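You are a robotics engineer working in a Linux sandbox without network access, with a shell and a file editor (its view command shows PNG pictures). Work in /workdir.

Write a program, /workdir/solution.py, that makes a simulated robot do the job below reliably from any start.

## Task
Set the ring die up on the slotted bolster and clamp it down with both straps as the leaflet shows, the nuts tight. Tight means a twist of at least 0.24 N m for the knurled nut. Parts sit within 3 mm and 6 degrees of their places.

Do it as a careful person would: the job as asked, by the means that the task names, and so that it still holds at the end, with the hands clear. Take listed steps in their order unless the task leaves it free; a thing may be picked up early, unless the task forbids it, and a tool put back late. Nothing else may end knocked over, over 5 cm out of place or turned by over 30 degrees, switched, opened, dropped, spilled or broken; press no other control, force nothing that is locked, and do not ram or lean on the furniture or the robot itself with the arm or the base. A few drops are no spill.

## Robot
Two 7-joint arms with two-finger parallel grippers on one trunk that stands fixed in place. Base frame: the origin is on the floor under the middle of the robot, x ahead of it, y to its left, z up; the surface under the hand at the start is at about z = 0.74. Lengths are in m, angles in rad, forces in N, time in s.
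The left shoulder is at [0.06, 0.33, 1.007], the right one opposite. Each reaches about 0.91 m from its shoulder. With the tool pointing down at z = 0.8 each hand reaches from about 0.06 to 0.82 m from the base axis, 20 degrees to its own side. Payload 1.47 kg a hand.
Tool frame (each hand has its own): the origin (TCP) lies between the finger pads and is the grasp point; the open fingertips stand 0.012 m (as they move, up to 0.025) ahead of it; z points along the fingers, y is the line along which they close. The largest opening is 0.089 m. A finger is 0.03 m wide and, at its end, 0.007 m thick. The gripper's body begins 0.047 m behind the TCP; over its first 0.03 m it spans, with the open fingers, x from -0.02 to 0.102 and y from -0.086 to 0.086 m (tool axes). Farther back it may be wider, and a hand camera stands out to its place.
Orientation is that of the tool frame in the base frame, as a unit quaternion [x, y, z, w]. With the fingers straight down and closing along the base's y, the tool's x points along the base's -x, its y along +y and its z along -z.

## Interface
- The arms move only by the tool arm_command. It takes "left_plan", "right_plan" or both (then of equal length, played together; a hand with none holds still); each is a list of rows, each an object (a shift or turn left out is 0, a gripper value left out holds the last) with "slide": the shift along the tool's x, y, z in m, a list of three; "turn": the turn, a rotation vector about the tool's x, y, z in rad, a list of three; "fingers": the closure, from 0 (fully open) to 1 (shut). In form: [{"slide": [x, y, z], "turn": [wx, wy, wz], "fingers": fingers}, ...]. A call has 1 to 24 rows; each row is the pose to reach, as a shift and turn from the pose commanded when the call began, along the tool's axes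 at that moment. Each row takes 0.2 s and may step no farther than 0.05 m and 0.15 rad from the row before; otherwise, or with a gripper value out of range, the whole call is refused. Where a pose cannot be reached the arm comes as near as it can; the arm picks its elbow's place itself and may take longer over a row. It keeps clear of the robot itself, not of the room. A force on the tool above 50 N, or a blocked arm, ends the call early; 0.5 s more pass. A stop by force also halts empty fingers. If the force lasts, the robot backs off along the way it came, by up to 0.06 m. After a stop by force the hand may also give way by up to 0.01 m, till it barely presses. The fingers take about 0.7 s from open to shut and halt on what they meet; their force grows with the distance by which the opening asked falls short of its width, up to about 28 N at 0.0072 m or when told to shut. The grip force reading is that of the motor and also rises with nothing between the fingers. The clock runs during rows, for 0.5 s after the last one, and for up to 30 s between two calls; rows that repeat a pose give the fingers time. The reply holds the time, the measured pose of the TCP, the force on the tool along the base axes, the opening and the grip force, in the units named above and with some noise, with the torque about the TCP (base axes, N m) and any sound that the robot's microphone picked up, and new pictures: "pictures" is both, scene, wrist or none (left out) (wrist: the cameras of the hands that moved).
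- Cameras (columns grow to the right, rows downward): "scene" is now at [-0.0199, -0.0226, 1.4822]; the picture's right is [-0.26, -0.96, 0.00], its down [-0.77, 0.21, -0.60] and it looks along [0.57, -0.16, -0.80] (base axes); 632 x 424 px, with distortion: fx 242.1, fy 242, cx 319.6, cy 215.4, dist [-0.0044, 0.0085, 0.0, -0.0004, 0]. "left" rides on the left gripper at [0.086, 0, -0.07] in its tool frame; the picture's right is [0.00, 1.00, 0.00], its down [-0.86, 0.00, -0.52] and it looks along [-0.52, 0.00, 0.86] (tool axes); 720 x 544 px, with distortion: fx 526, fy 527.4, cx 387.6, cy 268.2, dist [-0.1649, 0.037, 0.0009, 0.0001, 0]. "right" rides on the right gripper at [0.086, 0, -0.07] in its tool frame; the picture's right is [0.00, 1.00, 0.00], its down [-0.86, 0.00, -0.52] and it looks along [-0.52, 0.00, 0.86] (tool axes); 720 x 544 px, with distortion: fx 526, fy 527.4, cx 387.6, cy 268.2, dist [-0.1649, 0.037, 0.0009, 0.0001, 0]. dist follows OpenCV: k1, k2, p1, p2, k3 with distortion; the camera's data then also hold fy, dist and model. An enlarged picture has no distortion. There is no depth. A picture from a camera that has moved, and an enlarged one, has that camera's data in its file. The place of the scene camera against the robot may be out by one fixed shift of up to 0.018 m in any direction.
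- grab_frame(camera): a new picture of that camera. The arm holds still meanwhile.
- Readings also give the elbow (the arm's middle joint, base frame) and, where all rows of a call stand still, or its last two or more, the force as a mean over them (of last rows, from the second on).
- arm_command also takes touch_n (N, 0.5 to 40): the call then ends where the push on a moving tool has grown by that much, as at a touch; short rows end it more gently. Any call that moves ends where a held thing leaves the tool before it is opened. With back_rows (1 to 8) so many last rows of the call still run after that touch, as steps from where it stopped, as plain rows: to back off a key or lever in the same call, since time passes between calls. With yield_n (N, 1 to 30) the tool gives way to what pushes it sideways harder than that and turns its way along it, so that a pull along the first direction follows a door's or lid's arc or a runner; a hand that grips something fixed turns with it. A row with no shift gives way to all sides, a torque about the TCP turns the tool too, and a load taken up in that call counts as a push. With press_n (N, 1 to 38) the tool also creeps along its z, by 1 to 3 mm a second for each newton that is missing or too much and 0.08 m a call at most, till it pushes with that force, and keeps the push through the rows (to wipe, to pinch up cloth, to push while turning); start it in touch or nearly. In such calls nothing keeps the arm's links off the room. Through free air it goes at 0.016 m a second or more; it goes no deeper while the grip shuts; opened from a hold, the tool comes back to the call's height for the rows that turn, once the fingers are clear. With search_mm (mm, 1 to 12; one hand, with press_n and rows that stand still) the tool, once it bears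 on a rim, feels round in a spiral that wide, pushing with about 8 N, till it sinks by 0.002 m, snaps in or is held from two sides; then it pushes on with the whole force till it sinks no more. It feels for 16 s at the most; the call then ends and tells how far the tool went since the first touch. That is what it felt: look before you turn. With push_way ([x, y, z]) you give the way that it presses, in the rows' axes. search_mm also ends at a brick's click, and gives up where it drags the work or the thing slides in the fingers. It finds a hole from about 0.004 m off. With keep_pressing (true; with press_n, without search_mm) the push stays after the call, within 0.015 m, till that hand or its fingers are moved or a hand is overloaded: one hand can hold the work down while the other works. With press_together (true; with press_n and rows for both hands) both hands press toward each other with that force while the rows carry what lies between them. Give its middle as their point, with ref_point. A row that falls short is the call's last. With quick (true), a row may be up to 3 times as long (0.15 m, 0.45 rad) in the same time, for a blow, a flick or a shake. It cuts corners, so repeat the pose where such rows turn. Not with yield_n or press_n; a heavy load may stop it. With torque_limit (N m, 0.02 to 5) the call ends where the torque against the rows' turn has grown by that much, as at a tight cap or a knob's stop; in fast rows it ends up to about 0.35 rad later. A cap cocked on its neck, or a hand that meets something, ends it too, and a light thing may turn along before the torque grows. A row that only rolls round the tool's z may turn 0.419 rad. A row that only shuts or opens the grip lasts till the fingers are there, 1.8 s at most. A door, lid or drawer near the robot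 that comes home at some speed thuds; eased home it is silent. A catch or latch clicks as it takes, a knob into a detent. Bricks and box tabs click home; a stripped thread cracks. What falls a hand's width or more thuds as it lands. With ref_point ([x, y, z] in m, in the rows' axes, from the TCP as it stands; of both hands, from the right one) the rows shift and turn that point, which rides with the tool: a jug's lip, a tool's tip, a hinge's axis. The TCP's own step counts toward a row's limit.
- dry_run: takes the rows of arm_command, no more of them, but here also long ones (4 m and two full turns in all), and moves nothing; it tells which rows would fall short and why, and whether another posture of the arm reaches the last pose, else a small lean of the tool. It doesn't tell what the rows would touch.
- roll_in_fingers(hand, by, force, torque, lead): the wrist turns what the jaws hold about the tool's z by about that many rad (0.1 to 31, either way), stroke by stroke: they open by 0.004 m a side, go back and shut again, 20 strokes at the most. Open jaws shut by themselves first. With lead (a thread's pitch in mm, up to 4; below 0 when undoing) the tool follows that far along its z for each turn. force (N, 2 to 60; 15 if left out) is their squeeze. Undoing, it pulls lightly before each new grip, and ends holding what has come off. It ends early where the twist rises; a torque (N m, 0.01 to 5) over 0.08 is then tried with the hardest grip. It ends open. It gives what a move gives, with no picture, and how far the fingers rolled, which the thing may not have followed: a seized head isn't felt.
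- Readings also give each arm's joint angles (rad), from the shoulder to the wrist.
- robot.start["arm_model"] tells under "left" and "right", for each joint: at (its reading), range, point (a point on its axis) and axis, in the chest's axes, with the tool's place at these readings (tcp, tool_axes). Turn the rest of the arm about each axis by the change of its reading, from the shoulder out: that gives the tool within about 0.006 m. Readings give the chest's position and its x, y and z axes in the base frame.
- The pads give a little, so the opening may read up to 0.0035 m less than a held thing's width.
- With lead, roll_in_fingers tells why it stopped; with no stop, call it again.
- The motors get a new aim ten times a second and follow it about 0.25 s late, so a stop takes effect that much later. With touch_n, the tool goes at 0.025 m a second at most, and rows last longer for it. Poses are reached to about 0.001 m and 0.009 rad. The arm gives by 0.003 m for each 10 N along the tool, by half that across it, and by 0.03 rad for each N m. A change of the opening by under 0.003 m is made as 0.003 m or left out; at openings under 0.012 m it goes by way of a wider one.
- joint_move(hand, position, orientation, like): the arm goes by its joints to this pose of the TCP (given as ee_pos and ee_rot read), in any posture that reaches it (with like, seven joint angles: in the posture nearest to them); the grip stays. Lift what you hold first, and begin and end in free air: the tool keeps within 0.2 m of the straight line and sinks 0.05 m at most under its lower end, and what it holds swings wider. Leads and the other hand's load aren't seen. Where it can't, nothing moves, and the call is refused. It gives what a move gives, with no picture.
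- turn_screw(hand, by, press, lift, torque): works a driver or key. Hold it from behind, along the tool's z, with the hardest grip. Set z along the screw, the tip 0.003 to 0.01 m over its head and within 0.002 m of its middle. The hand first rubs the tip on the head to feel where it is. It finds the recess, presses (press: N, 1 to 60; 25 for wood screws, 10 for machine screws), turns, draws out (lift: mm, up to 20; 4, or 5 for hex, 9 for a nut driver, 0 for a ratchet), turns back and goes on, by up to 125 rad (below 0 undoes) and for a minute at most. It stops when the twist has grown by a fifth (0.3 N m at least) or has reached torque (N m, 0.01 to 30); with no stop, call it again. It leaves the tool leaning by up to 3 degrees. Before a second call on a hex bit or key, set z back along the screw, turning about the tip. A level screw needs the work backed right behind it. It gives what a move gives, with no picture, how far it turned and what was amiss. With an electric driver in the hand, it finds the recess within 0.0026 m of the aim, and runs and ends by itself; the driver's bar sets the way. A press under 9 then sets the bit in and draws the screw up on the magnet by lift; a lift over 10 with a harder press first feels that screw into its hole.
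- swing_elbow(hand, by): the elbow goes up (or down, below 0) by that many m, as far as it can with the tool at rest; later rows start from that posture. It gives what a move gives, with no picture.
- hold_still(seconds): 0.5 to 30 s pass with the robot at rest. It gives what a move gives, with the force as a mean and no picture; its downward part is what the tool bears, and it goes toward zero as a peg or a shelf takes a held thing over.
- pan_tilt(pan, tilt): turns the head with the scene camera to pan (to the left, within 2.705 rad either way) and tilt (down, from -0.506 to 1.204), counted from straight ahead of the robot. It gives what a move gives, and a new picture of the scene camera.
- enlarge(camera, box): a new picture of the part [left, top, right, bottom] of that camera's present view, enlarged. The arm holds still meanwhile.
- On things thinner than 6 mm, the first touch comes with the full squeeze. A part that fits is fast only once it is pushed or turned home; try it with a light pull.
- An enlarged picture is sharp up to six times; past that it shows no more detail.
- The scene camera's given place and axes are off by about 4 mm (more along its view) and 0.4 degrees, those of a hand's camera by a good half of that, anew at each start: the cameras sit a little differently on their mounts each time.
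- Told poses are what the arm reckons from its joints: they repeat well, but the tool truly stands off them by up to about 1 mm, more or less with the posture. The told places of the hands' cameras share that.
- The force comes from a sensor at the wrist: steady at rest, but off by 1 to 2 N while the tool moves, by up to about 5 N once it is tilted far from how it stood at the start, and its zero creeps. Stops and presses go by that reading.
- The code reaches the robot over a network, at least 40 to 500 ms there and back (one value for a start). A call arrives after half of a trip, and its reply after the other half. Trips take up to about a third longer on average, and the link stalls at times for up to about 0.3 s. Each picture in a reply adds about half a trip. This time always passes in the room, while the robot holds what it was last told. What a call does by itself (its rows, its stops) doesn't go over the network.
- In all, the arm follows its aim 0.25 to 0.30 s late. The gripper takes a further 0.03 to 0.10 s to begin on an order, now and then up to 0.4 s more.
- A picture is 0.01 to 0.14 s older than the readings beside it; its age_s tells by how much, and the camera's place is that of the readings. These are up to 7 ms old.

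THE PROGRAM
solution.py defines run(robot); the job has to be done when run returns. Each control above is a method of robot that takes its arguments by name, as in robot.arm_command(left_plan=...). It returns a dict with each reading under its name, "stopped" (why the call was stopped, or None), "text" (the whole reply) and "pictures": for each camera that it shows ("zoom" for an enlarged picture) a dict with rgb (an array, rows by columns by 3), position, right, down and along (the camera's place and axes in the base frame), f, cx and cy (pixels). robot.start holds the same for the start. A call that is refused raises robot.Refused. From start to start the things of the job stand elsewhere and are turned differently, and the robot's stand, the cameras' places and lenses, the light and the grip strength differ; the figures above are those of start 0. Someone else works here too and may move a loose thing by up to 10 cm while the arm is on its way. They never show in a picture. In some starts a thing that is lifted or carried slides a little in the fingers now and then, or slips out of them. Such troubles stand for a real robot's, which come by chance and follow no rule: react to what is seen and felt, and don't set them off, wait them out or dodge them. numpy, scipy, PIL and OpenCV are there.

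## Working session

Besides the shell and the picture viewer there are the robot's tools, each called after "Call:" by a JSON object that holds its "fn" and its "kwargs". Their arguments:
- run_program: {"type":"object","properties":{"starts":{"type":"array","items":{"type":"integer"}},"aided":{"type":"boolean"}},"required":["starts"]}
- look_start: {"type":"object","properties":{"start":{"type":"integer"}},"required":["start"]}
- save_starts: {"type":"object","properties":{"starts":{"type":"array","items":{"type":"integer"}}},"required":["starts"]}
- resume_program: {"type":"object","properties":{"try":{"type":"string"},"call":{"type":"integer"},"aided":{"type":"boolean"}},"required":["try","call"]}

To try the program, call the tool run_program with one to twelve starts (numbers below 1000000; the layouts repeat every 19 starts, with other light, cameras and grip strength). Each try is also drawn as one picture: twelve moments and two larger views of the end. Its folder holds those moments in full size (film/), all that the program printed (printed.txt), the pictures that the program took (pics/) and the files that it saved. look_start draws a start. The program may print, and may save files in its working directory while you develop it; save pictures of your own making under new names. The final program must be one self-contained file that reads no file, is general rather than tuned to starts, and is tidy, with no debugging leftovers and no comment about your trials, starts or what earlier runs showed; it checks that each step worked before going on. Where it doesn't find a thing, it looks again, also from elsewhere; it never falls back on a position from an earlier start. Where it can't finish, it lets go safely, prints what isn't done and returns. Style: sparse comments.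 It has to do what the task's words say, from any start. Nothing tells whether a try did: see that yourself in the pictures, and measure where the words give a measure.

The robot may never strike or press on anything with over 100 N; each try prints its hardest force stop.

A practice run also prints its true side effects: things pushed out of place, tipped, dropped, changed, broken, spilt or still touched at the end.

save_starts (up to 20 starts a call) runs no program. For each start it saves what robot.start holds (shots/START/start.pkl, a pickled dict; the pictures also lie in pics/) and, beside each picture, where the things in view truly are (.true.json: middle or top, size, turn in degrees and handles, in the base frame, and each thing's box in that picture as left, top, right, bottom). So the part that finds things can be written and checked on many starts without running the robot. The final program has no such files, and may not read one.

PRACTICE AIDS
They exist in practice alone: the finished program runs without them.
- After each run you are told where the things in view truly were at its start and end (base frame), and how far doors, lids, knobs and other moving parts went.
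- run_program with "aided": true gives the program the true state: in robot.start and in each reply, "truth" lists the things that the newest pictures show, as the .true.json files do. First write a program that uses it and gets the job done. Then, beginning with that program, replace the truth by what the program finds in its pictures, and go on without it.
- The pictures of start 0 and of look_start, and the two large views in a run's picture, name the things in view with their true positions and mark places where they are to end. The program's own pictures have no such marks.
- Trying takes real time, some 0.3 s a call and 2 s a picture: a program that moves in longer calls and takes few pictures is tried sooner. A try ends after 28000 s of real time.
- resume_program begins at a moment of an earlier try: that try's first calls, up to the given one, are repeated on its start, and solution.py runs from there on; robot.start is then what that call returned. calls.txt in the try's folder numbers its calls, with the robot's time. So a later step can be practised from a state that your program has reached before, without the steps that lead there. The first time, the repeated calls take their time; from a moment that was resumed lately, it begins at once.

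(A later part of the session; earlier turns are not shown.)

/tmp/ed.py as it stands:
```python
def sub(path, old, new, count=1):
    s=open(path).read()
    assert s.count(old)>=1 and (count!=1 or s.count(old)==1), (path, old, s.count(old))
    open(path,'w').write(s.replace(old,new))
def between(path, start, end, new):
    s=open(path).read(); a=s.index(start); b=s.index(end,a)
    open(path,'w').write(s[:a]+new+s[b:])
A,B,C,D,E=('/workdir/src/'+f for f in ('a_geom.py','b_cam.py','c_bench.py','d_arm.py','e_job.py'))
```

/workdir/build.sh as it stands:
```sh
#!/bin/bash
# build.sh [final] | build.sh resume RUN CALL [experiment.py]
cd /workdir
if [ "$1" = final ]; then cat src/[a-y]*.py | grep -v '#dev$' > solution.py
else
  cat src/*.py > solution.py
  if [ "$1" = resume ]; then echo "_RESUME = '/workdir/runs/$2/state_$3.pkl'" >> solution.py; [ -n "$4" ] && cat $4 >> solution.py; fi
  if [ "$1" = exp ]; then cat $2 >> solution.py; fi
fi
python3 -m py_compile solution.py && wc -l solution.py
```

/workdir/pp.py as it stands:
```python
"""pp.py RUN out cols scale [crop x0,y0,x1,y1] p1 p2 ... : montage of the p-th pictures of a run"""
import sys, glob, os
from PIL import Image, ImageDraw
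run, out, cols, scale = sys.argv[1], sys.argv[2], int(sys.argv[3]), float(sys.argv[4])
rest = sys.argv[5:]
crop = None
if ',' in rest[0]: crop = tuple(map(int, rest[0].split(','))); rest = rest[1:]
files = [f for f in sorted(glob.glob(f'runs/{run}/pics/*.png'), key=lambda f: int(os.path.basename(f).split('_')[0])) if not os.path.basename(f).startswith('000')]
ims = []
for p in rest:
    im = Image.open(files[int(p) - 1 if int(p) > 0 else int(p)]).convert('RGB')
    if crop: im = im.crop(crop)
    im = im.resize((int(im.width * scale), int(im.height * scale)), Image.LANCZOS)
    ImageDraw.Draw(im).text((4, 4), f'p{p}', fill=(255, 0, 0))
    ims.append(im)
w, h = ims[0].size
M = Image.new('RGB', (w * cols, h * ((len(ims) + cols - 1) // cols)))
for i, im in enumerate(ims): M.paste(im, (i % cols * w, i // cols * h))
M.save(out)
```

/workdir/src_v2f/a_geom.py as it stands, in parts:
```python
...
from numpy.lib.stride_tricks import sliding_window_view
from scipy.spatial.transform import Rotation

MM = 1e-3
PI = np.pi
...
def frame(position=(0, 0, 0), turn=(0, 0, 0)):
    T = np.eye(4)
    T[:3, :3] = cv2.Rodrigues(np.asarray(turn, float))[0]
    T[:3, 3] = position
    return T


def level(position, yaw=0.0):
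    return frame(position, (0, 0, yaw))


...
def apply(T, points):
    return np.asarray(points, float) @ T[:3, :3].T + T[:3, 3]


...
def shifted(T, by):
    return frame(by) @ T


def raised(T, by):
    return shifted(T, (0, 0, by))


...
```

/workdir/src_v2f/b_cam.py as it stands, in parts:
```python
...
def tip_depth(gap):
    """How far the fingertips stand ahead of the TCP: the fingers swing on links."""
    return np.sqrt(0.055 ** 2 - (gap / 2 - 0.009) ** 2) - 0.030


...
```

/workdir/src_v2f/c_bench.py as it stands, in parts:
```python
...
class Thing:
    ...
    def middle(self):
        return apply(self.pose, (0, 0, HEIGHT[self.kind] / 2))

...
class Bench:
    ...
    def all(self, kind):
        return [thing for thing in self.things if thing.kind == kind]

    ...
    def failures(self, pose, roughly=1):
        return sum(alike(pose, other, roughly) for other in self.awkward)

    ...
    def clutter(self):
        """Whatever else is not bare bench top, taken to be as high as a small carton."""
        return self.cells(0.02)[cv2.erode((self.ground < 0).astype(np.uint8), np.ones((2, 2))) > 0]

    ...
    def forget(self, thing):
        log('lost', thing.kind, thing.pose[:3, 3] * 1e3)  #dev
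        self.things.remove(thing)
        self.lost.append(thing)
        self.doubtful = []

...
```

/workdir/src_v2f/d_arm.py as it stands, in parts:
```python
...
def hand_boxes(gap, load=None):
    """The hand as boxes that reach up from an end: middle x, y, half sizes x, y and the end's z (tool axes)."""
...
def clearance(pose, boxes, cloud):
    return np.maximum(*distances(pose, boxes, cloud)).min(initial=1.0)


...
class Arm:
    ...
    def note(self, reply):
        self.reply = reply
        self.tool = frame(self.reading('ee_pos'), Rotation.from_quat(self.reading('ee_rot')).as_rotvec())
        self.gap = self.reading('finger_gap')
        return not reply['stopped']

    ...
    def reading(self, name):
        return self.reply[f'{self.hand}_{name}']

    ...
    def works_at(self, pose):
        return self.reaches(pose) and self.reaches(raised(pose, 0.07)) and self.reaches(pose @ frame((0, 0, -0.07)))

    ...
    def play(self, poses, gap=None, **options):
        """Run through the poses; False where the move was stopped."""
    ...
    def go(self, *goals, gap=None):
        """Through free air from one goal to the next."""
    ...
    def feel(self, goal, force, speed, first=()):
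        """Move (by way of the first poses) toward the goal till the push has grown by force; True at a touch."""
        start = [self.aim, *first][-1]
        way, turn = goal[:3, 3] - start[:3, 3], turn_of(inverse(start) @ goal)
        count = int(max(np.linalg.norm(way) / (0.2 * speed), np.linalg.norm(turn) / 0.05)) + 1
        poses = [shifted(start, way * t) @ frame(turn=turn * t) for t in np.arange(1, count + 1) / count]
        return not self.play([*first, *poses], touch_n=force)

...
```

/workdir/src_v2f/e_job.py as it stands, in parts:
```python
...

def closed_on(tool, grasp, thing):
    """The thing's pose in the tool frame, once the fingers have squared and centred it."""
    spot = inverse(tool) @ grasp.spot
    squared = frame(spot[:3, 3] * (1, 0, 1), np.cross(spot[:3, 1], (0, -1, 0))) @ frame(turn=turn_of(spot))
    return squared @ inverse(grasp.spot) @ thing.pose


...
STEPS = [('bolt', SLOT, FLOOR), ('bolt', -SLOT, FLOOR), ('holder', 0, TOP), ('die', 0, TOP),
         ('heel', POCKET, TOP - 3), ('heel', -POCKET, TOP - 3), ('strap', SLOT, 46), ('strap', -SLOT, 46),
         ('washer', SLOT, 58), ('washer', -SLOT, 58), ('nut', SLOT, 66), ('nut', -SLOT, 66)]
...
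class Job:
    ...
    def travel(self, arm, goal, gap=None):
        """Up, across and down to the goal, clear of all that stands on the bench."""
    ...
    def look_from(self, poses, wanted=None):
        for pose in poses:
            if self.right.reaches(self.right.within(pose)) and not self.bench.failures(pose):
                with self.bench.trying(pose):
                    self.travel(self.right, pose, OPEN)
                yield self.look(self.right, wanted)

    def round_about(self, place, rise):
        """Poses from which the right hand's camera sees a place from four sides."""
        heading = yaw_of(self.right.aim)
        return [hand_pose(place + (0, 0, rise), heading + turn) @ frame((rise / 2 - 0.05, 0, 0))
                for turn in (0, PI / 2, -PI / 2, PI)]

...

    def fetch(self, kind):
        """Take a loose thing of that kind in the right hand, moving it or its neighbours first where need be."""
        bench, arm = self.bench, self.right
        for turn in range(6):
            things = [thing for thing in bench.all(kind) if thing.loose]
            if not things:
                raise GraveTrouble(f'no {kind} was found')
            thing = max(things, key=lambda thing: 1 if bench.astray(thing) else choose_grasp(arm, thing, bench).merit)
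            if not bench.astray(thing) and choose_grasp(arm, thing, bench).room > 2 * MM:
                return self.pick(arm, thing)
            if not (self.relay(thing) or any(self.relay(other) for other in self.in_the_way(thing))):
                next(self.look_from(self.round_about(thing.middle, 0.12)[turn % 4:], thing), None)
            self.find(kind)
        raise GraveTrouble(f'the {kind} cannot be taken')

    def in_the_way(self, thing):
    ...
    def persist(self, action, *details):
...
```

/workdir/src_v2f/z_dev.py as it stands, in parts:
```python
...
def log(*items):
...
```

Call:
{"fn": "run_program", "kwargs": {"starts": [136,137,138,139,140,141], "aided": true}}

```text
start 136: the program ran to its end; ended at 1301 s after 506 calls; force stops 0; side effects: none; picture: runs/040_start136/film.png
truly, at the start (base frame, m): die holder middle [0.408, -0.206, 0.749], turned -102.0 degrees; ring die middle [0.457, -0.418, 0.754], turned -48.0 degrees; tee bolt middle [0.652, -0.283, 0.776], turned -164.0 degrees; heel block middle [0.368, 0.006, 0.75], turned 111.0 degrees; clamp strap middle [0.483, 0.022, 0.746], turned -111.0 degrees; thick washer middle [0.346, -0.11, 0.744], turned 86.0 degrees; tee bolt middle [0.65, -0.389, 0.776], turned -106.0 degrees; heel block middle [0.516, -0.446, 0.75], turned -132.0 degrees; clamp strap middle [0.36, -0.396, 0.746], turned -126.0 degrees; thick washer middle [0.427, -0.499, 0.744], turned -169.0 degrees; knurled nut middle [0.645, -0.035, 0.749], turned -57.0 degrees; knurled nut middle [0.493, -0.543, 0.749], turned -112.0 degrees; clip carton middle [0.418, 0.17, 0.749], turned 0.0 degrees; slotted bolster middle [0.539, -0.21, 0.76], turned -90.0 degrees; tag carton middle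 [0.528, 0.17, 0.749], turned 0.0 degrees; brown mailer right inner wall middle [0.461, 0.241, 0.741], turned to 0.0 degrees (shut 90.0, open 0.0)
truly, at the end (base frame, m): die holder middle [0.548, -0.21, 0.777], turned -90.0 degrees; ring die middle [0.549, -0.209, 0.782], turned 77.0 degrees; tee bolt middle [0.548, -0.282, 0.785], turned 179.0 degrees; heel block middle [0.548, -0.103, 0.775], turned 90.0 degrees; clamp strap middle [0.547, -0.137, 0.792], turned -90.0 degrees; thick washer middle [0.548, -0.282, 0.802], turned 38.0 degrees; heel block middle [0.549, -0.316, 0.775], turned -90.0 degrees; clamp strap middle [0.548, -0.281, 0.792], turned -90.0 degrees; knurled nut middle [0.548, -0.282, 0.815], turned -136.0 degrees; knurled nut middle [0.548, -0.138, 0.815], turned -118.0 degrees; brown mailer left front ear middle [0.372, 0.561, 0.741], turned to -0.0 degrees (shut 90.0, open 0.0); brown mailer left inner wall middle [0.461, 0.639, 0.741], turned to 0.0 degrees (shut 90.0, open 0.0); brown mailer left wall top middle [0.461, 0.605, 0.741], turned to 0.0 degrees (shut 90.0, open 0.0); brown mailer left outer wall middle [0.461, 0.57, 0.741], turned to -0.0 degrees (shut 90.0, open 0.0); brown mailer front wall middle [0.371, 0.44, 0.741], turned to 0.0 degrees (shut 90.0, open 0.0); slotted bolster middle [0.539, -0.21, 0.76], turned -90.0 degrees
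truly, parts that move: brown mailer right inner wall turns from 90 (shut) to 0 (open) degrees: 0 at the start, 0 to 0 on the way, 0 at the end; brown mailer left front ear turns from 90 (shut) to 0 (open) degrees: -0 at the start, -0 to -0 on the way, -0 at the end; brown mailer left inner wall turns from 90 (shut) to 0 (open) degrees: 0 at the start, 0 to 0 on the way, 0 at the end; brown mailer left wall top turns from 90 (shut) to 0 (open) degrees: 0 at the start, 0 to 0 on the way, 0 at the end; brown mailer left outer wall turns from 90 (shut) to 0 (open) degrees: -0 at the start, -0 to -0 on the way, -0 at the end; brown mailer right wall top turns from 90 (shut) to 0 (open) degrees: 0 at the start, 0 to 0 on the way, 0 at the end; brown mailer right front ear turns from 90 (shut) to 0 (open) degrees: -0 at the start, -0 to -0 on the way, -0 at the end; brown mailer front wall turns from 90 (shut) to 0 (open) degrees: 0 at the start, 0 to 0 on the way, 0 at the end
Trying again: the right arm the held thing left the tool.
Trying again: the right arm stopped in row 4 (right hand): the held thing left the tool; the commanded pose is now the measured one.
Trying again: the right arm the held thing left the tool.
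Trying again: the right arm stopped in row 4 (right hand): the held thing left the tool; the commanded pose is now the measured one.
Trying again: the right arm the held thing left the tool.
Trying again: the left arm fell short.
Trying again: the right arm the held thing left the tool.
Trying again: the right arm the held thing left the tool.
Trying again: the strap is not held as it should be.
Trying again: the right arm the held thing left the tool.
502 p106 DONE
The die is set up and clamped.

start 137: the program ran to its end; ended at 531 s after 201 calls; force stops 0; side effects: none; picture: runs/040_start137/film.png
truly, at the start (base frame, m): die holder middle [0.38, -0.126, 0.749], turned 71.0 degrees; ring die middle [0.434, -0.383, 0.754], turned -140.0 degrees; tee bolt middle [0.355, 0.063, 0.776], turned -65.0 degrees; heel block middle [0.445, 0.052, 0.75], turned 101.0 degrees; clamp strap middle [0.565, 0.022, 0.746], turned -26.0 degrees; thick washer middle [0.433, -0.034, 0.744], turned 75.0 degrees; tee bolt middle [0.653, -0.25, 0.776], turned -74.0 degrees; heel block middle [0.442, -0.284, 0.75], turned -14.0 degrees; clamp strap middle [0.574, -0.394, 0.746], turned 122.0 degrees; thick washer middle [0.543, -0.494, 0.744], turned -121.0 degrees; knurled nut middle [0.697, -0.182, 0.749], turned 172.0 degrees; knurled nut middle [0.376, -0.523, 0.749], turned -159.0 degrees; clip carton middle [0.418, 0.17, 0.749], turned 0.0 degrees; tag carton middle [0.528, 0.17, 0.749], turned 0.0 degrees; slotted bolster middle [0.539, -0.21, 0.76], turned -90.0 degrees; brown mailer right inner wall middle [0.462, 0.241, 0.741], turned to 0.0 degrees (shut 90.0, open 0.0)
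truly, at the end (base frame, m): die holder middle [0.548, -0.21, 0.777], turned 90.0 degrees; ring die middle [0.548, -0.21, 0.782], turned -23.0 degrees; tee bolt middle [0.548, -0.282, 0.784], turned 90.0 degrees; heel block middle [0.445, 0.052, 0.75], turned 101.0 degrees; clamp strap middle [0.565, 0.022, 0.746], turned -26.0 degrees; thick washer middle [0.433, -0.034, 0.744], turned 75.0 degrees; tee bolt middle [0.548, -0.138, 0.784], turned -91.0 degrees; heel block middle [0.523, -0.271, 0.78], turned 180.0 degrees; clamp strap middle [0.574, -0.394, 0.746], turned 123.0 degrees; thick washer middle [0.543, -0.494, 0.744], turned -121.0 degrees; knurled nut middle [0.697, -0.182, 0.749], turned 172.0 degrees; knurled nut middle [0.376, -0.523, 0.749], turned -159.0 degrees; brown mailer front wall middle [0.371, 0.44, 0.741], turned to 0.0 degrees (shut 90.0, open 0.0); slotted bolster middle [0.539, -0.21, 0.76], turned -90.0 degrees
truly, parts that move: brown mailer right inner wall turns from 90 (shut) to 0 (open) degrees: 0 at the start, 0 to 0 on the way, 0 at the end; brown mailer front wall turns from 90 (shut) to 0 (open) degrees: 0 at the start, 0 to 0 on the way, 0 at the end; brown mailer left front ear turns from 90 (shut) to 0 (open) degrees: -0 at the start, -0 to -0 on the way, -0 at the end; brown mailer left inner wall turns from 90 (shut) to 0 (open) degrees: 0 at the start, 0 to 0 on the way, 0 at the end; brown mailer left wall top turns from 90 (shut) to 0 (open) degrees: 0 at the start, 0 to 0 on the way, 0 at the end; brown mailer left outer wall turns from 90 (shut) to 0 (open) degrees: -0 at the start, -0 to -0 on the way, -0 at the end; brown mailer right wall top turns from 90 (shut) to 0 (open) degrees: 0 at the start, 0 to 0 on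 the way, 0 at the end; brown mailer right front ear turns from 90 (shut) to 0 (open) degrees: -0 at the start, -0 to -0 on the way, -0 at the end
Trying again: the right arm the held thing left the tool.
Trying again: the right arm the held thing left the tool.
Trying again: the die did not go in.
Trying again: the right arm the held thing left the tool.
Trying again: there is no room for the fingers at the heel.
Trying again: the heel cannot be taken.
Trying again: there is no room for the fingers at the heel.
Stopped: the heel cannot be taken.
Not done: right heel, left heel, right strap, left strap, right washer, left washer, right nut, left nut.

start 138: the program ran to its end; ended at 1432 s after 606 calls; force stops 0; side effects: none; picture: runs/040_start138/film.png
truly, at the start (base frame, m): die holder middle [0.423, 0.025, 0.749], turned 58.0 degrees; ring die middle [0.474, -0.126, 0.754], turned -60.0 degrees; tee bolt middle [0.499, 0.193, 0.776], turned -103.0 degrees; heel block middle [0.582, 0.054, 0.75], turned 83.0 degrees; clamp strap middle [0.42, 0.167, 0.746], turned 169.0 degrees; thick washer middle [0.503, -0.045, 0.744], turned -170.0 degrees; tee bolt middle [0.444, -0.319, 0.776], turned 90.0 degrees; heel block middle [0.673, -0.295, 0.75], turned 140.0 degrees; clamp strap middle [0.6, -0.311, 0.746], turned -90.0 degrees; thick washer middle [0.418, -0.171, 0.744], turned -72.0 degrees; knurled nut middle [0.669, 0.05, 0.749], turned -175.0 degrees; knurled nut middle [0.428, -0.384, 0.749], turned 128.0 degrees; clip carton middle [0.468, 0.27, 0.749], turned 0.0 degrees; tag carton middle [0.578, 0.27, 0.749], turned 0.0 degrees; brown mailer right inner wall middle [0.511, 0.341, 0.741], turned to 0.0 degrees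 (shut 90.0, open 0.0); slotted bolster middle [0.589, -0.11, 0.76], turned -90.0 degrees
truly, at the end (base frame, m): die holder middle [0.598, -0.11, 0.777], turned 90.0 degrees; ring die middle [0.599, -0.11, 0.782], turned -105.0 degrees; tee bolt middle [0.598, -0.038, 0.785], turned 87.0 degrees; heel block middle [0.599, -0.216, 0.775], turned 90.0 degrees; clamp strap middle [0.598, -0.038, 0.792], turned 90.0 degrees; thick washer middle [0.598, -0.038, 0.802], turned -157.0 degrees; knurled nut middle [0.598, -0.038, 0.815], turned 174.0 degrees; brown mailer left front ear middle [0.422, 0.661, 0.741], turned to -0.0 degrees (shut 90.0, open 0.0); brown mailer front wall middle [0.421, 0.54, 0.741], turned to 0.0 degrees (shut 90.0, open 0.0); brown mailer left outer wall middle [0.511, 0.67, 0.741], turned to -0.0 degrees (shut 90.0, open 0.0); ear defenders middle [0.15, -0.8, 1.001], turned 170.0 degrees; brown mailer left wall top middle [0.511, 0.705, 0.741], turned to 0.0 degrees (shut 90.0, open 0.0); brown mailer left inner wall middle [0.511, 0.739, 0.741], turned to 0.0 degrees (shut 90.0, open 0.0); brown mailer middle [0.511, 0.54, 0.741], turned -90.0 degrees
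truly, parts that move: brown mailer right inner wall turns from 90 (shut) to 0 (open) degrees: 0 at the start, 0 to 0 on the way, 0 at the end; brown mailer front wall turns from 90 (shut) to 0 (open) degrees: 0 at the start, 0 to 0 on the way, 0 at the end; brown mailer left outer wall turns from 90 (shut) to 0 (open) degrees: -0 at the start, -0 to -0 on the way, -0 at the end; brown mailer left front ear turns from 90 (shut) to 0 (open) degrees: -0 at the start, -0 to -0 on the way, -0 at the end; brown mailer left wall top turns from 90 (shut) to 0 (open) degrees: 0 at the start, 0 to 0 on the way, 0 at the end; brown mailer left inner wall turns from 90 (shut) to 0 (open) degrees: 0 at the start, 0 to 0 on the way, 0 at the end; brown mailer right wall top turns from 90 (shut) to 0 (open) degrees: 0 at the start, 0 to 0 on the way, 0 at the end; brown mailer right outer wall turns from 90 (shut) to 0 (open) degrees: -0 at the start, -0 to -0 on the way, -0 at the end
Trying again: the right arm the held thing left the tool.
Trying again: the right arm the held thing left the tool.
Trying again: the left arm stopped in row 4 (left hand): the held thing left the tool; the commanded pose is now the measured one.
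Trying again: the right arm stopped in row 12 (right hand): the held thing left the tool; the commanded pose is now the measured one.
Trying again: the right arm stopped in row 7 (right hand): the held thing left the tool; the commanded pose is now the measured one.
Trying again: the right arm stopped in row 5 (right hand): the held thing left the tool; the commanded pose is now the measured one.
Trying again: the right arm the held thing left the tool.
Trying again: the right arm the held thing left the tool.
Trying again: the right arm the held thing left the tool.
Trying again: the right arm the held thing left the tool.
Trying again: the right arm the held thing left the tool.
Trying again: the right arm the held thing left the tool.
602 p135 DONE
The die is set up and clamped.

start 139: the program ran to its end; ended at 1320 s after 570 calls; force stops 0; side effects: none; picture: runs/040_start139/film.png
truly, at the start (base frame, m): die holder middle [0.403, -0.177, 0.749], turned -95.0 degrees; ring die middle [0.585, -0.438, 0.754], turned 36.0 degrees; tee bolt middle [0.431, 0.04, 0.776], turned -147.0 degrees; heel block middle [0.731, 0.104, 0.75], turned -151.0 degrees; clamp strap middle [0.715, -0.261, 0.746], turned 65.0 degrees; thick washer middle [0.535, 0.105, 0.744], turned 130.0 degrees; tee bolt middle [0.481, -0.202, 0.776], turned -98.0 degrees; heel block middle [0.682, -0.402, 0.75], turned 79.0 degrees; clamp strap middle [0.641, -0.52, 0.746], turned 169.0 degrees; thick washer middle [0.515, -0.484, 0.744], turned -65.0 degrees; knurled nut middle [0.453, -0.063, 0.749], turned 129.0 degrees; knurled nut middle [0.428, -0.45, 0.749], turned -53.0 degrees; clip carton middle [0.468, 0.17, 0.749], turned 0.0 degrees; tag carton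 middle [0.578, 0.17, 0.749], turned 0.0 degrees; brown mailer right inner wall middle [0.512, 0.241, 0.741], turned to 0.0 degrees (shut 90.0, open 0.0); slotted bolster middle [0.589, -0.21, 0.76], turned -90.0 degrees
truly, at the end (base frame, m): die holder middle [0.598, -0.21, 0.777], turned -90.0 degrees; heel block middle [0.599, -0.103, 0.775], turned 90.0 degrees; clamp strap middle [0.599, -0.14, 0.792], turned -90.0 degrees; brown mailer left front ear middle [0.422, 0.561, 0.741], turned to -0.0 degrees (shut 90.0, open 0.0); brown mailer left inner wall middle [0.512, 0.639, 0.741], turned to 0.0 degrees (shut 90.0, open 0.0); brown mailer left wall top middle [0.512, 0.605, 0.741], turned to 0.0 degrees (shut 90.0, open 0.0); brown mailer left outer wall middle [0.512, 0.57, 0.741], turned to -0.0 degrees (shut 90.0, open 0.0); brown mailer front wall middle [0.421, 0.44, 0.741], turned to 0.0 degrees (shut 90.0, open 0.0)
truly, parts that move: brown mailer right inner wall turns from 90 (shut) to 0 (open) degrees: 0 at the start, 0 to 0 on the way, 0 at the end; brown mailer left front ear turns from 90 (shut) to 0 (open) degrees: -0 at the start, -0 to -0 on the way, -0 at the end; brown mailer left inner wall turns from 90 (shut) to 0 (open) degrees: 0 at the start, 0 to 0 on the way, 0 at the end; brown mailer left wall top turns from 90 (shut) to 0 (open) degrees: 0 at the start, 0 to 0 on the way, 0 at the end; brown mailer left outer wall turns from 90 (shut) to 0 (open) degrees: -0 at the start, -0 to -0 on the way, -0 at the end; brown mailer front wall turns from 90 (shut) to 0 (open) degrees: 0 at the start, 0 to 0 on the way, 0 at the end; brown mailer right wall top turns from 90 (shut) to 0 (open) degrees: 0 at the start, 0 to 0 on the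 way, 0 at the end; brown mailer right outer wall turns from 90 (shut) to 0 (open) degrees: -0 at the start, -0 to -0 on the way, -0 at the end
Trying again: the right arm the held thing left the tool.
Trying again: the right arm the held thing left the tool.
Trying again: the holder is not held as it should be.
Trying again: the holder is not between the fingers.
Trying again: the holder does not lie as it did.
Trying again: the right arm the held thing left the tool.
Trying again: the right arm the held thing left the tool.
Trying again: the left arm stopped in row 9 (left hand): the held thing left the tool; the commanded pose is now the measured one.
Trying again: the right arm the held thing left the tool.
Trying again: the right arm the held thing left the tool.
Trying again: the right arm the held thing left the tool.
Trying again: the right arm stopped in row 4 (right hand): the held thing left the tool; the commanded pose is now the measured one.
Trying again: the right arm the held thing left the tool.
Trying again: the right arm stopped in row 6 (right hand): the held thing left the tool; the commanded pose is now the measured one.
567 p123 DONE
The die is set up and clamped.

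start 140: the program ran to its end; ended at 1016 s after 420 calls; force stops 0; side effects: none; picture: runs/040_start140/film.png
truly, at the start (base frame, m): die holder middle [0.312, -0.298, 0.749], turned -104.0 degrees; ring die middle [0.344, 0.019, 0.754], turned 56.0 degrees; tee bolt middle [0.273, -0.142, 0.776], turned -30.0 degrees; heel block middle [0.243, 0.022, 0.75], turned 172.0 degrees; clamp strap middle [0.317, 0.135, 0.746], turned 86.0 degrees; thick washer middle [0.348, -0.112, 0.744], turned -76.0 degrees; tee bolt middle [0.299, -0.057, 0.776], turned 120.0 degrees; heel block middle [0.375, -0.379, 0.75], turned 101.0 degrees; clamp strap middle [0.509, -0.446, 0.746], turned -15.0 degrees; thick washer middle [0.448, -0.379, 0.744], turned 71.0 degrees; knurled nut middle [0.387, 0.129, 0.749], turned -42.0 degrees; knurled nut middle [0.513, -0.329, 0.749], turned -20.0 degrees; slotted bolster middle [0.439, -0.16, 0.76], turned -90.0 degrees; tag carton middle [0.428, 0.22, 0.749], turned 0.0 degrees; leaflet middle [0.699, -0.289, 0.873], turned -85.0 degrees; clip carton middle [0.318, 0.22, 0.749], turned 0.0 degrees
truly, at the end (base frame, m): die holder middle [0.448, -0.16, 0.777], turned -90.0 degrees; ring die middle [0.449, -0.16, 0.782], turned -11.0 degrees; tee bolt middle [0.448, -0.088, 0.785], turned 88.0 degrees; heel block middle [0.448, -0.053, 0.775], turned 90.0 degrees; clamp strap middle [0.448, -0.232, 0.792], turned 90.0 degrees; tee bolt middle [0.449, -0.233, 0.785], turned 89.0 degrees; heel block middle [0.449, -0.266, 0.775], turned 90.0 degrees; clamp strap middle [0.448, -0.089, 0.792], turned 90.0 degrees; thick washer middle [0.448, -0.232, 0.802], turned -56.0 degrees; knurled nut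 middle [0.448, -0.088, 0.815], turned -68.0 degrees; knurled nut middle [0.449, -0.233, 0.815], turned -8.0 degrees; brown mailer left wall top middle [0.362, 0.655, 0.741], turned to 0.0 degrees (shut 90.0, open 0.0); brown mailer left inner wall middle [0.362, 0.689, 0.741], turned to 0.0 degrees (shut 90.0, open 0.0); brown mailer left outer wall middle [0.362, 0.62, 0.741], turned to -0.0 degrees (shut 90.0, open 0.0); brown mailer left back ear middle [0.451, 0.611, 0.741], turned to 0.0 degrees (shut 90.0, open 0.0); leaflet middle [0.699, -0.289, 0.873], turned -85.0 degrees
truly, parts that move: brown mailer left wall top turns from 90 (shut) to 0 (open) degrees: 0 at the start, 0 to 0 on the way, 0 at the end; brown mailer left inner wall turns from 90 (shut) to 0 (open) degrees: 0 at the start, 0 to 0 on the way, 0 at the end; brown mailer left outer wall turns from 90 (shut) to 0 (open) degrees: -0 at the start, -0 to -0 on the way, -0 at the end; brown mailer left front ear turns from 90 (shut) to 0 (open) degrees: -0 at the start, -0 to -0 on the way, -0 at the end; brown mailer right inner wall turns from 90 (shut) to 0 (open) degrees: 0 at the start, 0 to 0 on the way, 0 at the end; brown mailer right wall top turns from 90 (shut) to 0 (open) degrees: 0 at the start, 0 to 0 on the way, 0 at the end; brown mailer left back ear turns from 90 (shut) to 0 (open) degrees: 0 at the start, 0 to 0 on the way, 0 at the end
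Trying again: the right arm the held thing left the tool.
Trying again: the right arm the held thing left the tool.
Trying again: the right arm the held thing left the tool.
Trying again: the right arm the held thing left the tool.
Trying again: the right arm the held thing left the tool.
Trying again: the right arm the held thing left the tool.
Trying again: the right arm the held thing left the tool.
Trying again: the right arm the held thing left the tool.
419 p94 DONE
The die is set up and clamped.

start 141: the program ran to its end; ended at 1318 s after 492 calls; force stops 0; side effects: none; picture: runs/040_start141/film.png
truly, at the start (base frame, m): die holder middle [0.475, -0.188, 0.749], turned -180.0 degrees; ring die middle [0.561, -0.329, 0.754], turned 61.0 degrees; tee bolt middle [0.677, -0.202, 0.776], turned -115.0 degrees; heel block middle [0.688, -0.036, 0.75], turned -179.0 degrees; clamp strap middle [0.426, -0.068, 0.746], turned -10.0 degrees; thick washer middle [0.413, 0.019, 0.744], turned 75.0 degrees; tee bolt middle [0.585, -0.381, 0.776], turned 174.0 degrees; heel block middle [0.696, -0.151, 0.75], turned -60.0 degrees; clamp strap middle [0.43, -0.338, 0.746], turned 116.0 degrees; thick washer middle [0.647, -0.328, 0.744], turned 126.0 degrees; knurled nut middle [0.588, 0.101, 0.749], turned 148.0 degrees; knurled nut middle [0.554, -0.466, 0.749], turned -52.0 degrees; clip carton middle [0.468, 0.22, 0.749], turned 0.0 degrees; tag carton middle [0.578, 0.22, 0.749], turned 0.0 degrees; slotted bolster middle [0.589, -0.16, 0.76], turned -90.0 degrees; brown mailer right inner wall middle [0.512, 0.291, 0.741], turned to 0.0 degrees (shut 90.0, open 0.0)
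truly, at the end (base frame, m): die holder middle [0.598, -0.16, 0.777], turned -90.0 degrees; ring die middle [0.598, -0.16, 0.782], turned -46.0 degrees; tee bolt middle [0.598, -0.088, 0.784], turned 179.0 degrees; heel block middle [0.598, -0.054, 0.775], turned -90.0 degrees; clamp strap middle [0.597, -0.089, 0.792], turned -90.0 degrees; thick washer middle [0.598, -0.232, 0.802], turned 7.0 degrees; tee bolt middle [0.598, -0.232, 0.785], turned 87.0 degrees; heel block middle [0.598, -0.266, 0.775], turned -90.0 degrees; clamp strap middle [0.598, -0.232, 0.792], turned 90.0 degrees; thick washer middle [0.598, -0.088, 0.802], turned 144.0 degrees; knurled nut middle [0.52, -0.191, 0.756], turned 130.0 degrees; knurled nut middle [0.598, -0.232, 0.815], turned -35.0 degrees; brown mailer left front ear middle [0.422, 0.611, 0.741], turned to -0.0 degrees (shut 90.0, open 0.0); brown mailer left wall top middle [0.512, 0.655, 0.741], turned to 0.0 degrees (shut 90.0, open 0.0); brown mailer left inner wall middle [0.512, 0.689, 0.741], turned to 0.0 degrees (shut 90.0, open 0.0); brown mailer left outer wall middle [0.512, 0.62, 0.741], turned to -0.0 degrees (shut 90.0, open 0.0)
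truly, parts that move: brown mailer right inner wall turns from 90 (shut) to 0 (open) degrees: 0 at the start, 0 to 0 on the way, 0 at the end; brown mailer left front ear turns from 90 (shut) to 0 (open) degrees: -0 at the start, -0 to -0 on the way, -0 at the end; brown mailer left wall top turns from 90 (shut) to 0 (open) degrees: 0 at the start, 0 to 0 on the way, 0 at the end; brown mailer left inner wall turns from 90 (shut) to 0 (open) degrees: 0 at the start, 0 to 0 on the way, 0 at the end; brown mailer left outer wall turns from 90 (shut) to 0 (open) degrees: -0 at the start, -0 to -0 on the way, -0 at the end; brown mailer right wall top turns from 90 (shut) to 0 (open) degrees: 0 at the start, 0 to 0 on the way, 0 at the end
Trying again: the right arm the held thing left the tool.
Trying again: the right arm the held thing left the tool.
Trying again: the right arm stopped in row 5 (right hand): the held thing left the tool; the commanded pose is now the measured one.
Trying again: the right arm stopped in row 6 (right hand): the held thing left the tool; the commanded pose is now the measured one.
Trying again: the right arm the held thing left the tool.
Trying again: the right arm the held thing left the tool.
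Trying again: the right arm fell short.
Trying again: the right arm stopped in row 22 (right hand): the held thing left the tool; the commanded pose is now the measured one.
Trying again: the right arm the held thing left the tool.
Trying again: the right arm the held thing left the tool.
Trying again: the strap did not go in.
Trying again: the right arm the held thing left the tool.
Trying again: the right arm the held thing left the tool.
Trying again: the nut cannot be taken.
Trying again: the nut cannot be taken.
Stopped: the nut cannot be taken.
Not done: left nut.
```

```bash
cd /workdir; tail -22 runs/040_start137/log.txt | cut -c1-110; echo; tail -24 runs/040_start141/log.txt | cut -c1-110; python3 pp.py 040_start137 dbg/a1.png 2 0.9 -3 -2; python3 pp.py 040_start141 dbg/a2.png 2 0.9 -3 -2; python3 -c "
from PIL import Image
a,b=Image.open('dbg/a1.png'),Image.open('dbg/a2.png')
M=Image.new('RGB',(a.width,2*a.height)); M.paste(a,(0,0)); M.paste(b,(0,a.height)); M.save('dbg/a.png')"
```

```text
176 p50 see heel [ 0.1 -0.2 -0.2] [ 0.  -1.3  9.9] 0.69
176 p50 relay heel right -0.67
179 p51 see heel [-0.1  0.1 -0.1] [ 0.  -1.4  9.9] 0.72
179 p51 relay heel right -2.52
181 p52 see heel [ 0.7  0.  -0. ] [-0.4 -1.4  9.9] 0.79
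181 p52 relay heel right 2.52
183 p53 see heel [-0.4 -0.9 -1. ] [-0.3 -1.3  9.9] 0.81
183 p53 TROUBLE there is no room for the fingers at the heel
185 p53 relay heel right -2.99
187 p54 see heel [-0.1 -0.3 -0.1] [-0.3 -1.1  9.9] 0.71
187 p54 relay heel right -2.96
189 p55 see heel [-0.8  0.6  1. ] [ 0.1 -1.1  9.9] 0.80
189 p55 relay heel right -2.70
191 p56 see heel [0.3 0.4 0.3] [ 0.1 -1.3  9.9] 0.73
191 p56 relay heel right -0.76
194 p57 see heel [-0.1 -0.1 -0.2] [ 0.1 -1.2  9.9] 0.64
194 p57 relay heel right -2.51
196 p58 see heel [0.9 0.2 0.1] [-0.4 -1.3  9.9] 0.77
196 p58 relay heel right -0.79
198 p59 see heel [-0.8  0.2  0.1] [ 0.  -1.4  9.9] 0.80
198 p59 TROUBLE the heel cannot be taken
201 p59 real time 647.40 cpu 99.23

466 p116 relay nut right -3.29
468 p117 see nut [ 0.1 -0.   0. ] [-7.7 -6.4  0.4] 0.74
468 p117 relay nut right -2.92
470 p118 see nut [ 0.1  0.1 -0. ] [-7.7 -6.4  0.4] 0.83
470 p118 relay nut right -2.94
470 p118 relay nut right -2.94
472 p119 see nut [ 0. -0.  0.] [-7.7 -6.4  0.4] 0.84
472 p119 relay nut right -2.90
474 p120 see nut [-0.2  0.1  0. ] [-7.7 -6.4  0.4] 0.73
474 p120 TROUBLE the nut cannot be taken
476 p120 relay nut right -3.27
478 p121 see nut [ 0.  -0.  -0.1] [-7.7 -6.3  0.4] 0.75
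478 p121 relay nut right -3.25
480 p122 see nut [-0.  -0.2  0. ] [-7.7 -6.3  0.3] 0.85
480 p122 relay nut right -3.28
482 p123 see nut [-0.1 -0.   0.2] [-7.7 -6.4  0.1] 0.75
482 p123 relay nut right -3.42
485 p124 see nut [ 0.  0. -0.] [-7.6 -6.4  0.1] 0.72
485 p124 relay nut right -3.44
487 p125 see nut [ 0.1 -0.1 -0.1] [-7.7 -6.4  0.1] 0.74
487 p125 relay nut right -3.49
489 p126 see nut [-0.   0.2 -0.1] [-7.7 -6.4  0.3] 0.79
489 p126 TROUBLE the nut cannot be taken
492 p126 real time 1707.07 cpu 179.60
```

View /workdir/dbg/a.png

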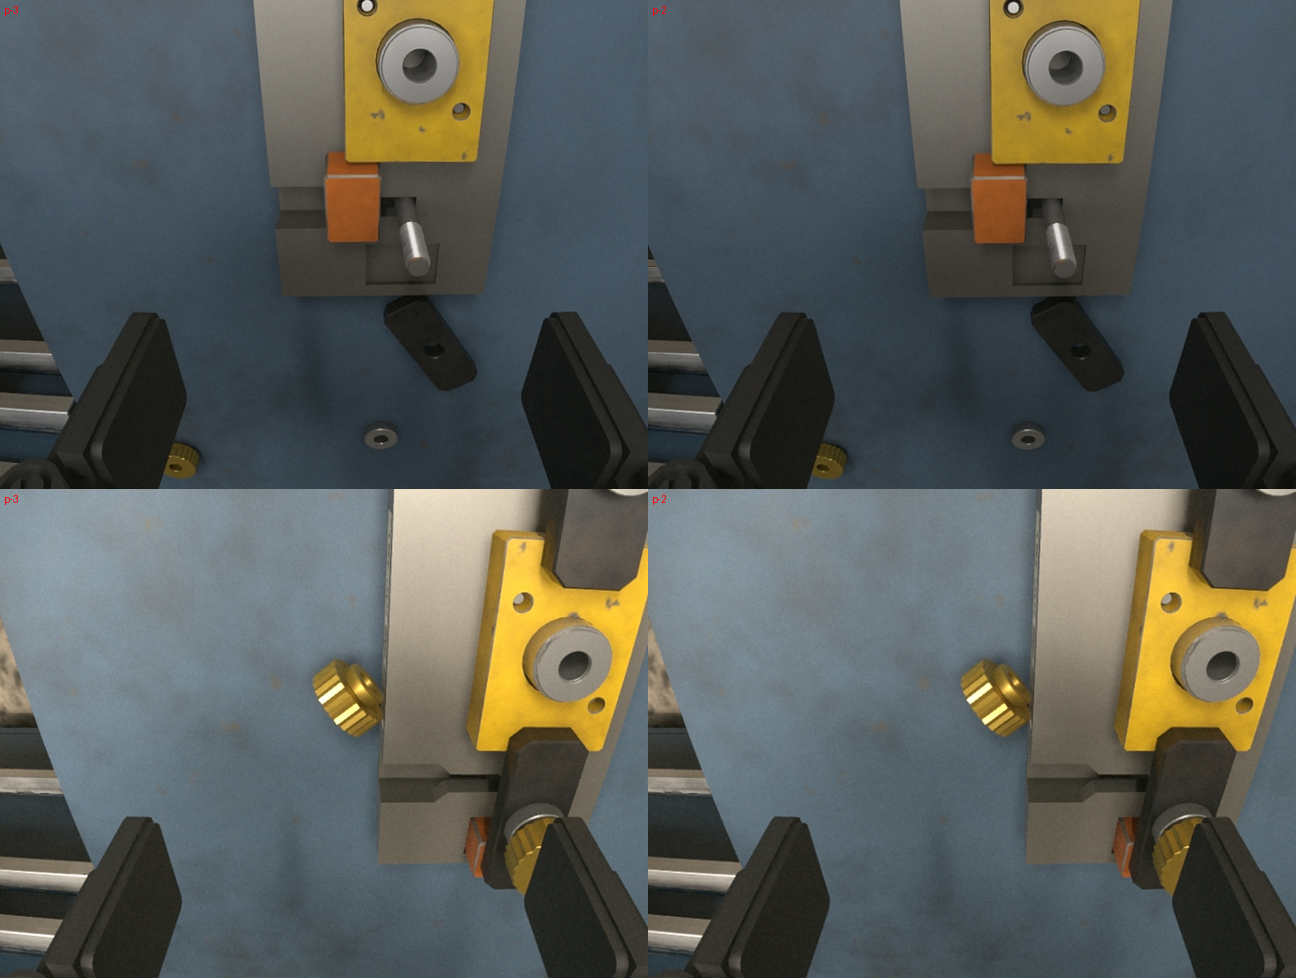

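```bash
cd /workdir; cat > /tmp/e5.py <<'EOF'
exec(open('/tmp/ed.py').read())
sub(A, "from scipy.spatial.transform import Rotation\n", "from scipy.spatial import KDTree\nfrom scipy.spatial.transform import Rotation\n")
sub(E, '''def closed_on(tool''', '''def choose_drag(arm, thing, bench):
    """The pose that sets the shut fingertips on a thing and the way that draws it best into the open, if any."""
    own, cloud = apply(thing.pose, thing.shape.cloud), bench.cloud(thing)
    walls = np.vstack([cloud, bench.clutter()])
    walls = KDTree(walls[walls[:, 2] > own[:, 2].min() + 5 * MM, :2])
    top, boxes = (*thing.middle[:2], own[:, 2].max() + tip_depth(0)), hand_boxes(0)
    turns, most, best = np.arange(16) * PI / 8, 0, None
    for way in 0.028 * np.c_[np.cos(turns), np.sin(turns), 0 * turns]:
        free = sum(min(walls.query((own + t * way)[:, :2])[0].min(), 0.03) for t in (0.2, 0.4, 0.7, 1))
        for pose in (hand_pose(top, turn) for turn in turns):
            room = min(clearance(shifted(pose, t * way - (0, 0, 3 * MM)), boxes, cloud) for t in (0, 0.5, 1))
            merit = (free + min(room, 8 * MM)) / (1 + bench.failures(shifted(pose, way)))
            if merit > most and room > 2 * MM and arm.works_at(pose):
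                most, best = merit, (pose, way)
    return best


def closed_on(tool''')
sub(E, '''    def fetch(self, kind):''', '''    def drag(self, thing):
        """Draw a thing that leaves the fingers no room a little way along under their tips."""
        arm, bench = self.right, self.bench
        if (plan := choose_drag(arm, thing, bench)) is None:
            return
        pose, way = plan
        bench.awkward.append(shifted(pose, way))
        self.travel(arm, raised(pose, 0.05), 0)
        if arm.feel(raised(pose, -4 * MM), 3, 0.01):
            pressed = raised(arm.tool, -1.8 * MM)
            log('drag', thing.kind, (arm.tool - pose)[:3, 3] * 1e3, way * 1e3)  #dev
            arm.feel(shifted(pressed, way), 15, 0.02, [pressed] * 2)
            log(' dragged', (arm.tool - pose)[:3, 3] * 1e3, arm.reading('force'))  #dev
            thing.pose, thing.score = shifted(thing.pose, way), 1.0
        bench.forget(thing)
        arm.go(raised(arm.aim, 0.06))

    def fetch(self, kind):''')
sub(E, '''                next(self.look_from(self.round_about(thing.middle, 0.12)[turn % 4:], thing), None)
''', '''                next(self.look_from(self.round_about(thing.middle, 0.12)[turn % 4:], thing), None)
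                if turn % 2 and thing in bench.things:
                    self.drag(thing)
''')
EOF
python3 /tmp/e5.py; ls runs/040_start137/*.pkl runs/040_start141/*.pkl | sed 's/.*start//' | tr '\n' ' '; echo; grep -n "DROP\|tracked\|found" runs/040_start137/log.txt | tail -2;  grep -n "DROP\|tracked\|found" runs/040_start141/log.txt | tail -2; tail -3 runs/040_start137/calls.txt; tail -3 runs/040_start141/calls.txt
cat > /tmp/stuck.py <<'EOF'
def _experiment(job, tag):
    robot = job.right.robot
    for arm in (job.left, job.right):
        arm.note(robot.start); arm.aim = arm.tool
    kind, at = _STUCK
    step = STEPS[tag]
    thing = min((t for t in job.bench.all(kind) if t.loose), key=lambda t: np.linalg.norm(t.middle[:2] - _FROM))
    thing.pose = level(at); thing.score = 1.0
    job.bench.forget(thing)
    job.persist(job.set_up, step)
    log('DONE step')
EOF
```

```text
137/state_141.pkl 137/state_2.pkl 137/state_61.pkl 137/state_76.pkl 137/state_89.pkl 141/state_118.pkl 141/state_142.pkl 141/state_183.pkl 141/state_2.pkl 141/state_230.pkl 141/state_268.pkl 141/state_315.pkl 141/state_329.pkl 141/state_355.pkl 141/state_368.pkl 141/state_430.pkl 141/state_63.pkl 
73:148 p39 DROP heel 13 17
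79:154 p41 tracked heel [ 523.  -271.3  780.1] [ 0.1 -1.5  9.9] 0.71
218:437 p104 DROP nut 10 11
226:449 p109 found nut [ 519.5 -191.4  756.7] [-7.6 -6.5  0. ] 0.58
199 527.0 s arm_command
200 528.2 s arm_command
201 531.2 s arm_command
490 1313.0 s arm_command
491 1314.5 s arm_command
492 1318.0 s arm_command
```

```bash
cd /workdir; (cat /tmp/stuck.py; echo "_STUCK = 'heel', (0.523, -0.271, 0.77); _FROM = (0.442, -0.284)") > /tmp/s1.py; (cat /tmp/stuck.py; echo "_STUCK = 'nut', (0.52, -0.191, 0.74); _FROM = (0.5, -0.2)") > /tmp/s2.py; ./build.sh resume 040_start137 141 /tmp/s1.py
```

```text
1883 solution.py
```

Call:
{"fn": "resume_program", "kwargs": {"try": "040_start137", "call": 198, "aided": true}}

```text
start 137: the program ran to its end; ended at 970 s after 133 calls; force stops 0; side effects: none; picture: runs/041_start137/film.png
truly, at the start (base frame, m): die holder middle [0.38, -0.126, 0.749], turned 71.0 degrees; ring die middle [0.434, -0.383, 0.754], turned -140.0 degrees; tee bolt middle [0.355, 0.063, 0.776], turned -65.0 degrees; heel block middle [0.445, 0.052, 0.75], turned 101.0 degrees; clamp strap middle [0.565, 0.022, 0.746], turned -26.0 degrees; thick washer middle [0.433, -0.034, 0.744], turned 75.0 degrees; tee bolt middle [0.653, -0.25, 0.776], turned -74.0 degrees; heel block middle [0.442, -0.284, 0.75], turned -14.0 degrees; clamp strap middle [0.574, -0.394, 0.746], turned 122.0 degrees; thick washer middle [0.543, -0.494, 0.744], turned -121.0 degrees; knurled nut middle [0.697, -0.182, 0.749], turned 172.0 degrees; knurled nut middle [0.376, -0.523, 0.749], turned -159.0 degrees; clip carton middle [0.418, 0.17, 0.749], turned 0.0 degrees; tag carton middle [0.528, 0.17, 0.749], turned 0.0 degrees; slotted bolster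 middle [0.539, -0.21, 0.76], turned -90.0 degrees; brown mailer right inner wall middle [0.462, 0.241, 0.741], turned to 0.0 degrees (shut 90.0, open 0.0)
truly, at the end (base frame, m): die holder middle [0.548, -0.21, 0.777], turned 90.0 degrees; ring die middle [0.548, -0.21, 0.782], turned -23.0 degrees; tee bolt middle [0.548, -0.282, 0.784], turned 90.0 degrees; heel block middle [0.445, 0.052, 0.75], turned 101.0 degrees; clamp strap middle [0.565, 0.022, 0.746], turned -26.0 degrees; thick washer middle [0.433, -0.034, 0.744], turned 75.0 degrees; tee bolt middle [0.548, -0.138, 0.784], turned -91.0 degrees; heel block middle [0.523, -0.27, 0.779], turned 180.0 degrees; clamp strap middle [0.574, -0.394, 0.746], turned 123.0 degrees; thick washer middle [0.543, -0.494, 0.744], turned -121.0 degrees; knurled nut middle [0.697, -0.182, 0.749], turned 172.0 degrees; knurled nut middle [0.376, -0.523, 0.749], turned -159.0 degrees; slotted bolster middle [0.539, -0.21, 0.76], turned -90.0 degrees; leaflet middle [0.852, -0.166, 0.873], turned -89.0 degrees; brown mailer front wall middle [0.371, 0.44, 0.741], turned to 0.0 degrees (shut 90.0, open 0.0)
truly, parts that move: brown mailer right inner wall turns from 90 (shut) to 0 (open) degrees: 0 at the start, 0 to 0 on the way, 0 at the end; brown mailer front wall turns from 90 (shut) to 0 (open) degrees: 0 at the start, 0 to 0 on the way, 0 at the end; brown mailer right wall top turns from 90 (shut) to 0 (open) degrees: 0 at the start, 0 to 0 on the way, 0 at the end
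Trying again: there is no room for the fingers at the heel.
Trying again: the heel cannot be taken.
Trying again: the heel cannot be taken.
", line 1881, in _experiment
    job.persist(job.set_up, step)
    ~~~~~~~~~~~^^^^^^^^^^^^^^^^^^
  File "solution.py", line 1741, in persist
    return action(*details)
  File "solution.py", line 1692, in set_up
    self.fetch(kind)
    ~~~~~~~~~~^^^^^^
  File "solution.py", line 1507, in fetch
    raise GraveTrouble(f'the {kind} cannot be taken')
<run_path>.GraveTrouble: the heel cannot be taken
```

```bash
cd /workdir; grep -E "drag|tracked|found|TROUBLE" runs/041_start137/log.txt | head -14 | cut -c1-120; n=$(grep -m1 " drag " runs/041_start137/log.txt | cut -d' ' -f1); grep -E "^($n|$((n+1))) " runs/041_start137/trace.txt | sed 's/rot=.*F=/F=/; s/q=\[[^]]*\]//' | cut -c1-260
```

```text
145 p39 tracked heel [ 523.1 -270.9  780.5] [ 0.2 -2.   9.8] 0.74
147 p40 TROUBLE there is no room for the fingers at the heel
156 p42 drag heel [ 0.4 -0.3 -1.1] [-10.7 -25.9   0. ]
157 p42  dragged [-10.4 -25.9  -3.2] [-1.1  0.5 -0.5]
162 p44 tracked heel [ 522.3 -270.7  780.2] [-0.2 -1.3  9.9] 0.80
167 p45 drag heel [ 0.5  0.  -1.8] [-10.7 -25.9   0. ]
168 p45  dragged [-10.9 -26.2  -3.7] [-1.5  0.3 -0.5]
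173 p47 tracked heel [ 523.1 -270.5  780.4] [ 0.2 -1.4  9.9] 0.76
180 p49 drag heel [ 0.1  0.1 -1.4] [-10.7 -25.9   0. ]
181 p49  dragged [-11.1 -25.9  -3.6] [-1.4  0.  -0.4]
186 p51 tracked heel [ 522.7 -270.6  779.7] [ 0.3 -1.2  9.9] 0.78
186 p51 TROUBLE the heel cannot be taken
193 p53 drag heel [ 0.3 -0.4 -0.8] [-10.7 -25.9   0. ]
194 p53  dragged [-10.9 -25.6  -3.1] [-1.2  0.3 -0.1]
156 p42 t=577 arm_command right {'touch_n': 3} pos=[ 523.4 -270.7  815.8] F=[-1.4, 0.3, -0.2] M=[-0.04, -0.19, 0.01]  gap=0.0 grip=20.2 stopped in row 5 (right hand): the force on the tool changed by as much as was asked; the commanded pose now lies on the row
157 p42 t=580 arm_command right {'touch_n': 15} pos=[ 512.6 -296.3  813.7] F=[-1.1, 0.5, -0.5] M=[-0.07, -0.16, 0.0]  gap=0.0 grip=20.4  []
```

```bash
cd /workdir; cat > /tmp/e6.py <<'EOF'
exec(open('/tmp/ed.py').read())
sub(E, """        free = sum(min(walls.query((own + t * way)[:, :2])[0].min(), 0.03) for t in (0.2, 0.4, 0.7, 1))
""", """        free = sum(min(walls.query((own + t * way)[:, :2])[0].min(), 0.03) for t in (0.2, 0.4, 0.7, 1))
        tried = bench.failures(frame(thing.middle + way), 1.3)
""")
sub(E, "(1 + bench.failures(shifted(pose, way)))", "(1 + 2 * tried)")
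sub(E, "bench.awkward.append(shifted(pose, way))", "bench.awkward.append(frame(thing.middle + way))")
sub(E, """            pressed = raised(arm.tool, -1.8 * MM)
""", """            pressed = raised(arm.tool, -3 * MM)
""")
sub(E, """            arm.feel(shifted(pressed, way), 15, 0.02, [pressed] * 2)
""", """            arm.play([pressed] * 2)
            log(' pressed', (arm.tool - pose)[:3, 3] * 1e3, arm.reading('force'))  #dev
            arm.feel(shifted(arm.aim, way), 15, 0.02)
""")
sub(E, "t * way - (0, 0, 3 * MM))", "t * way - (0, 0, 4 * MM))")
EOF
python3 /tmp/e6.py; ./build.sh resume 040_start137 141 /tmp/s1.py
```

```text
1886 solution.py
```

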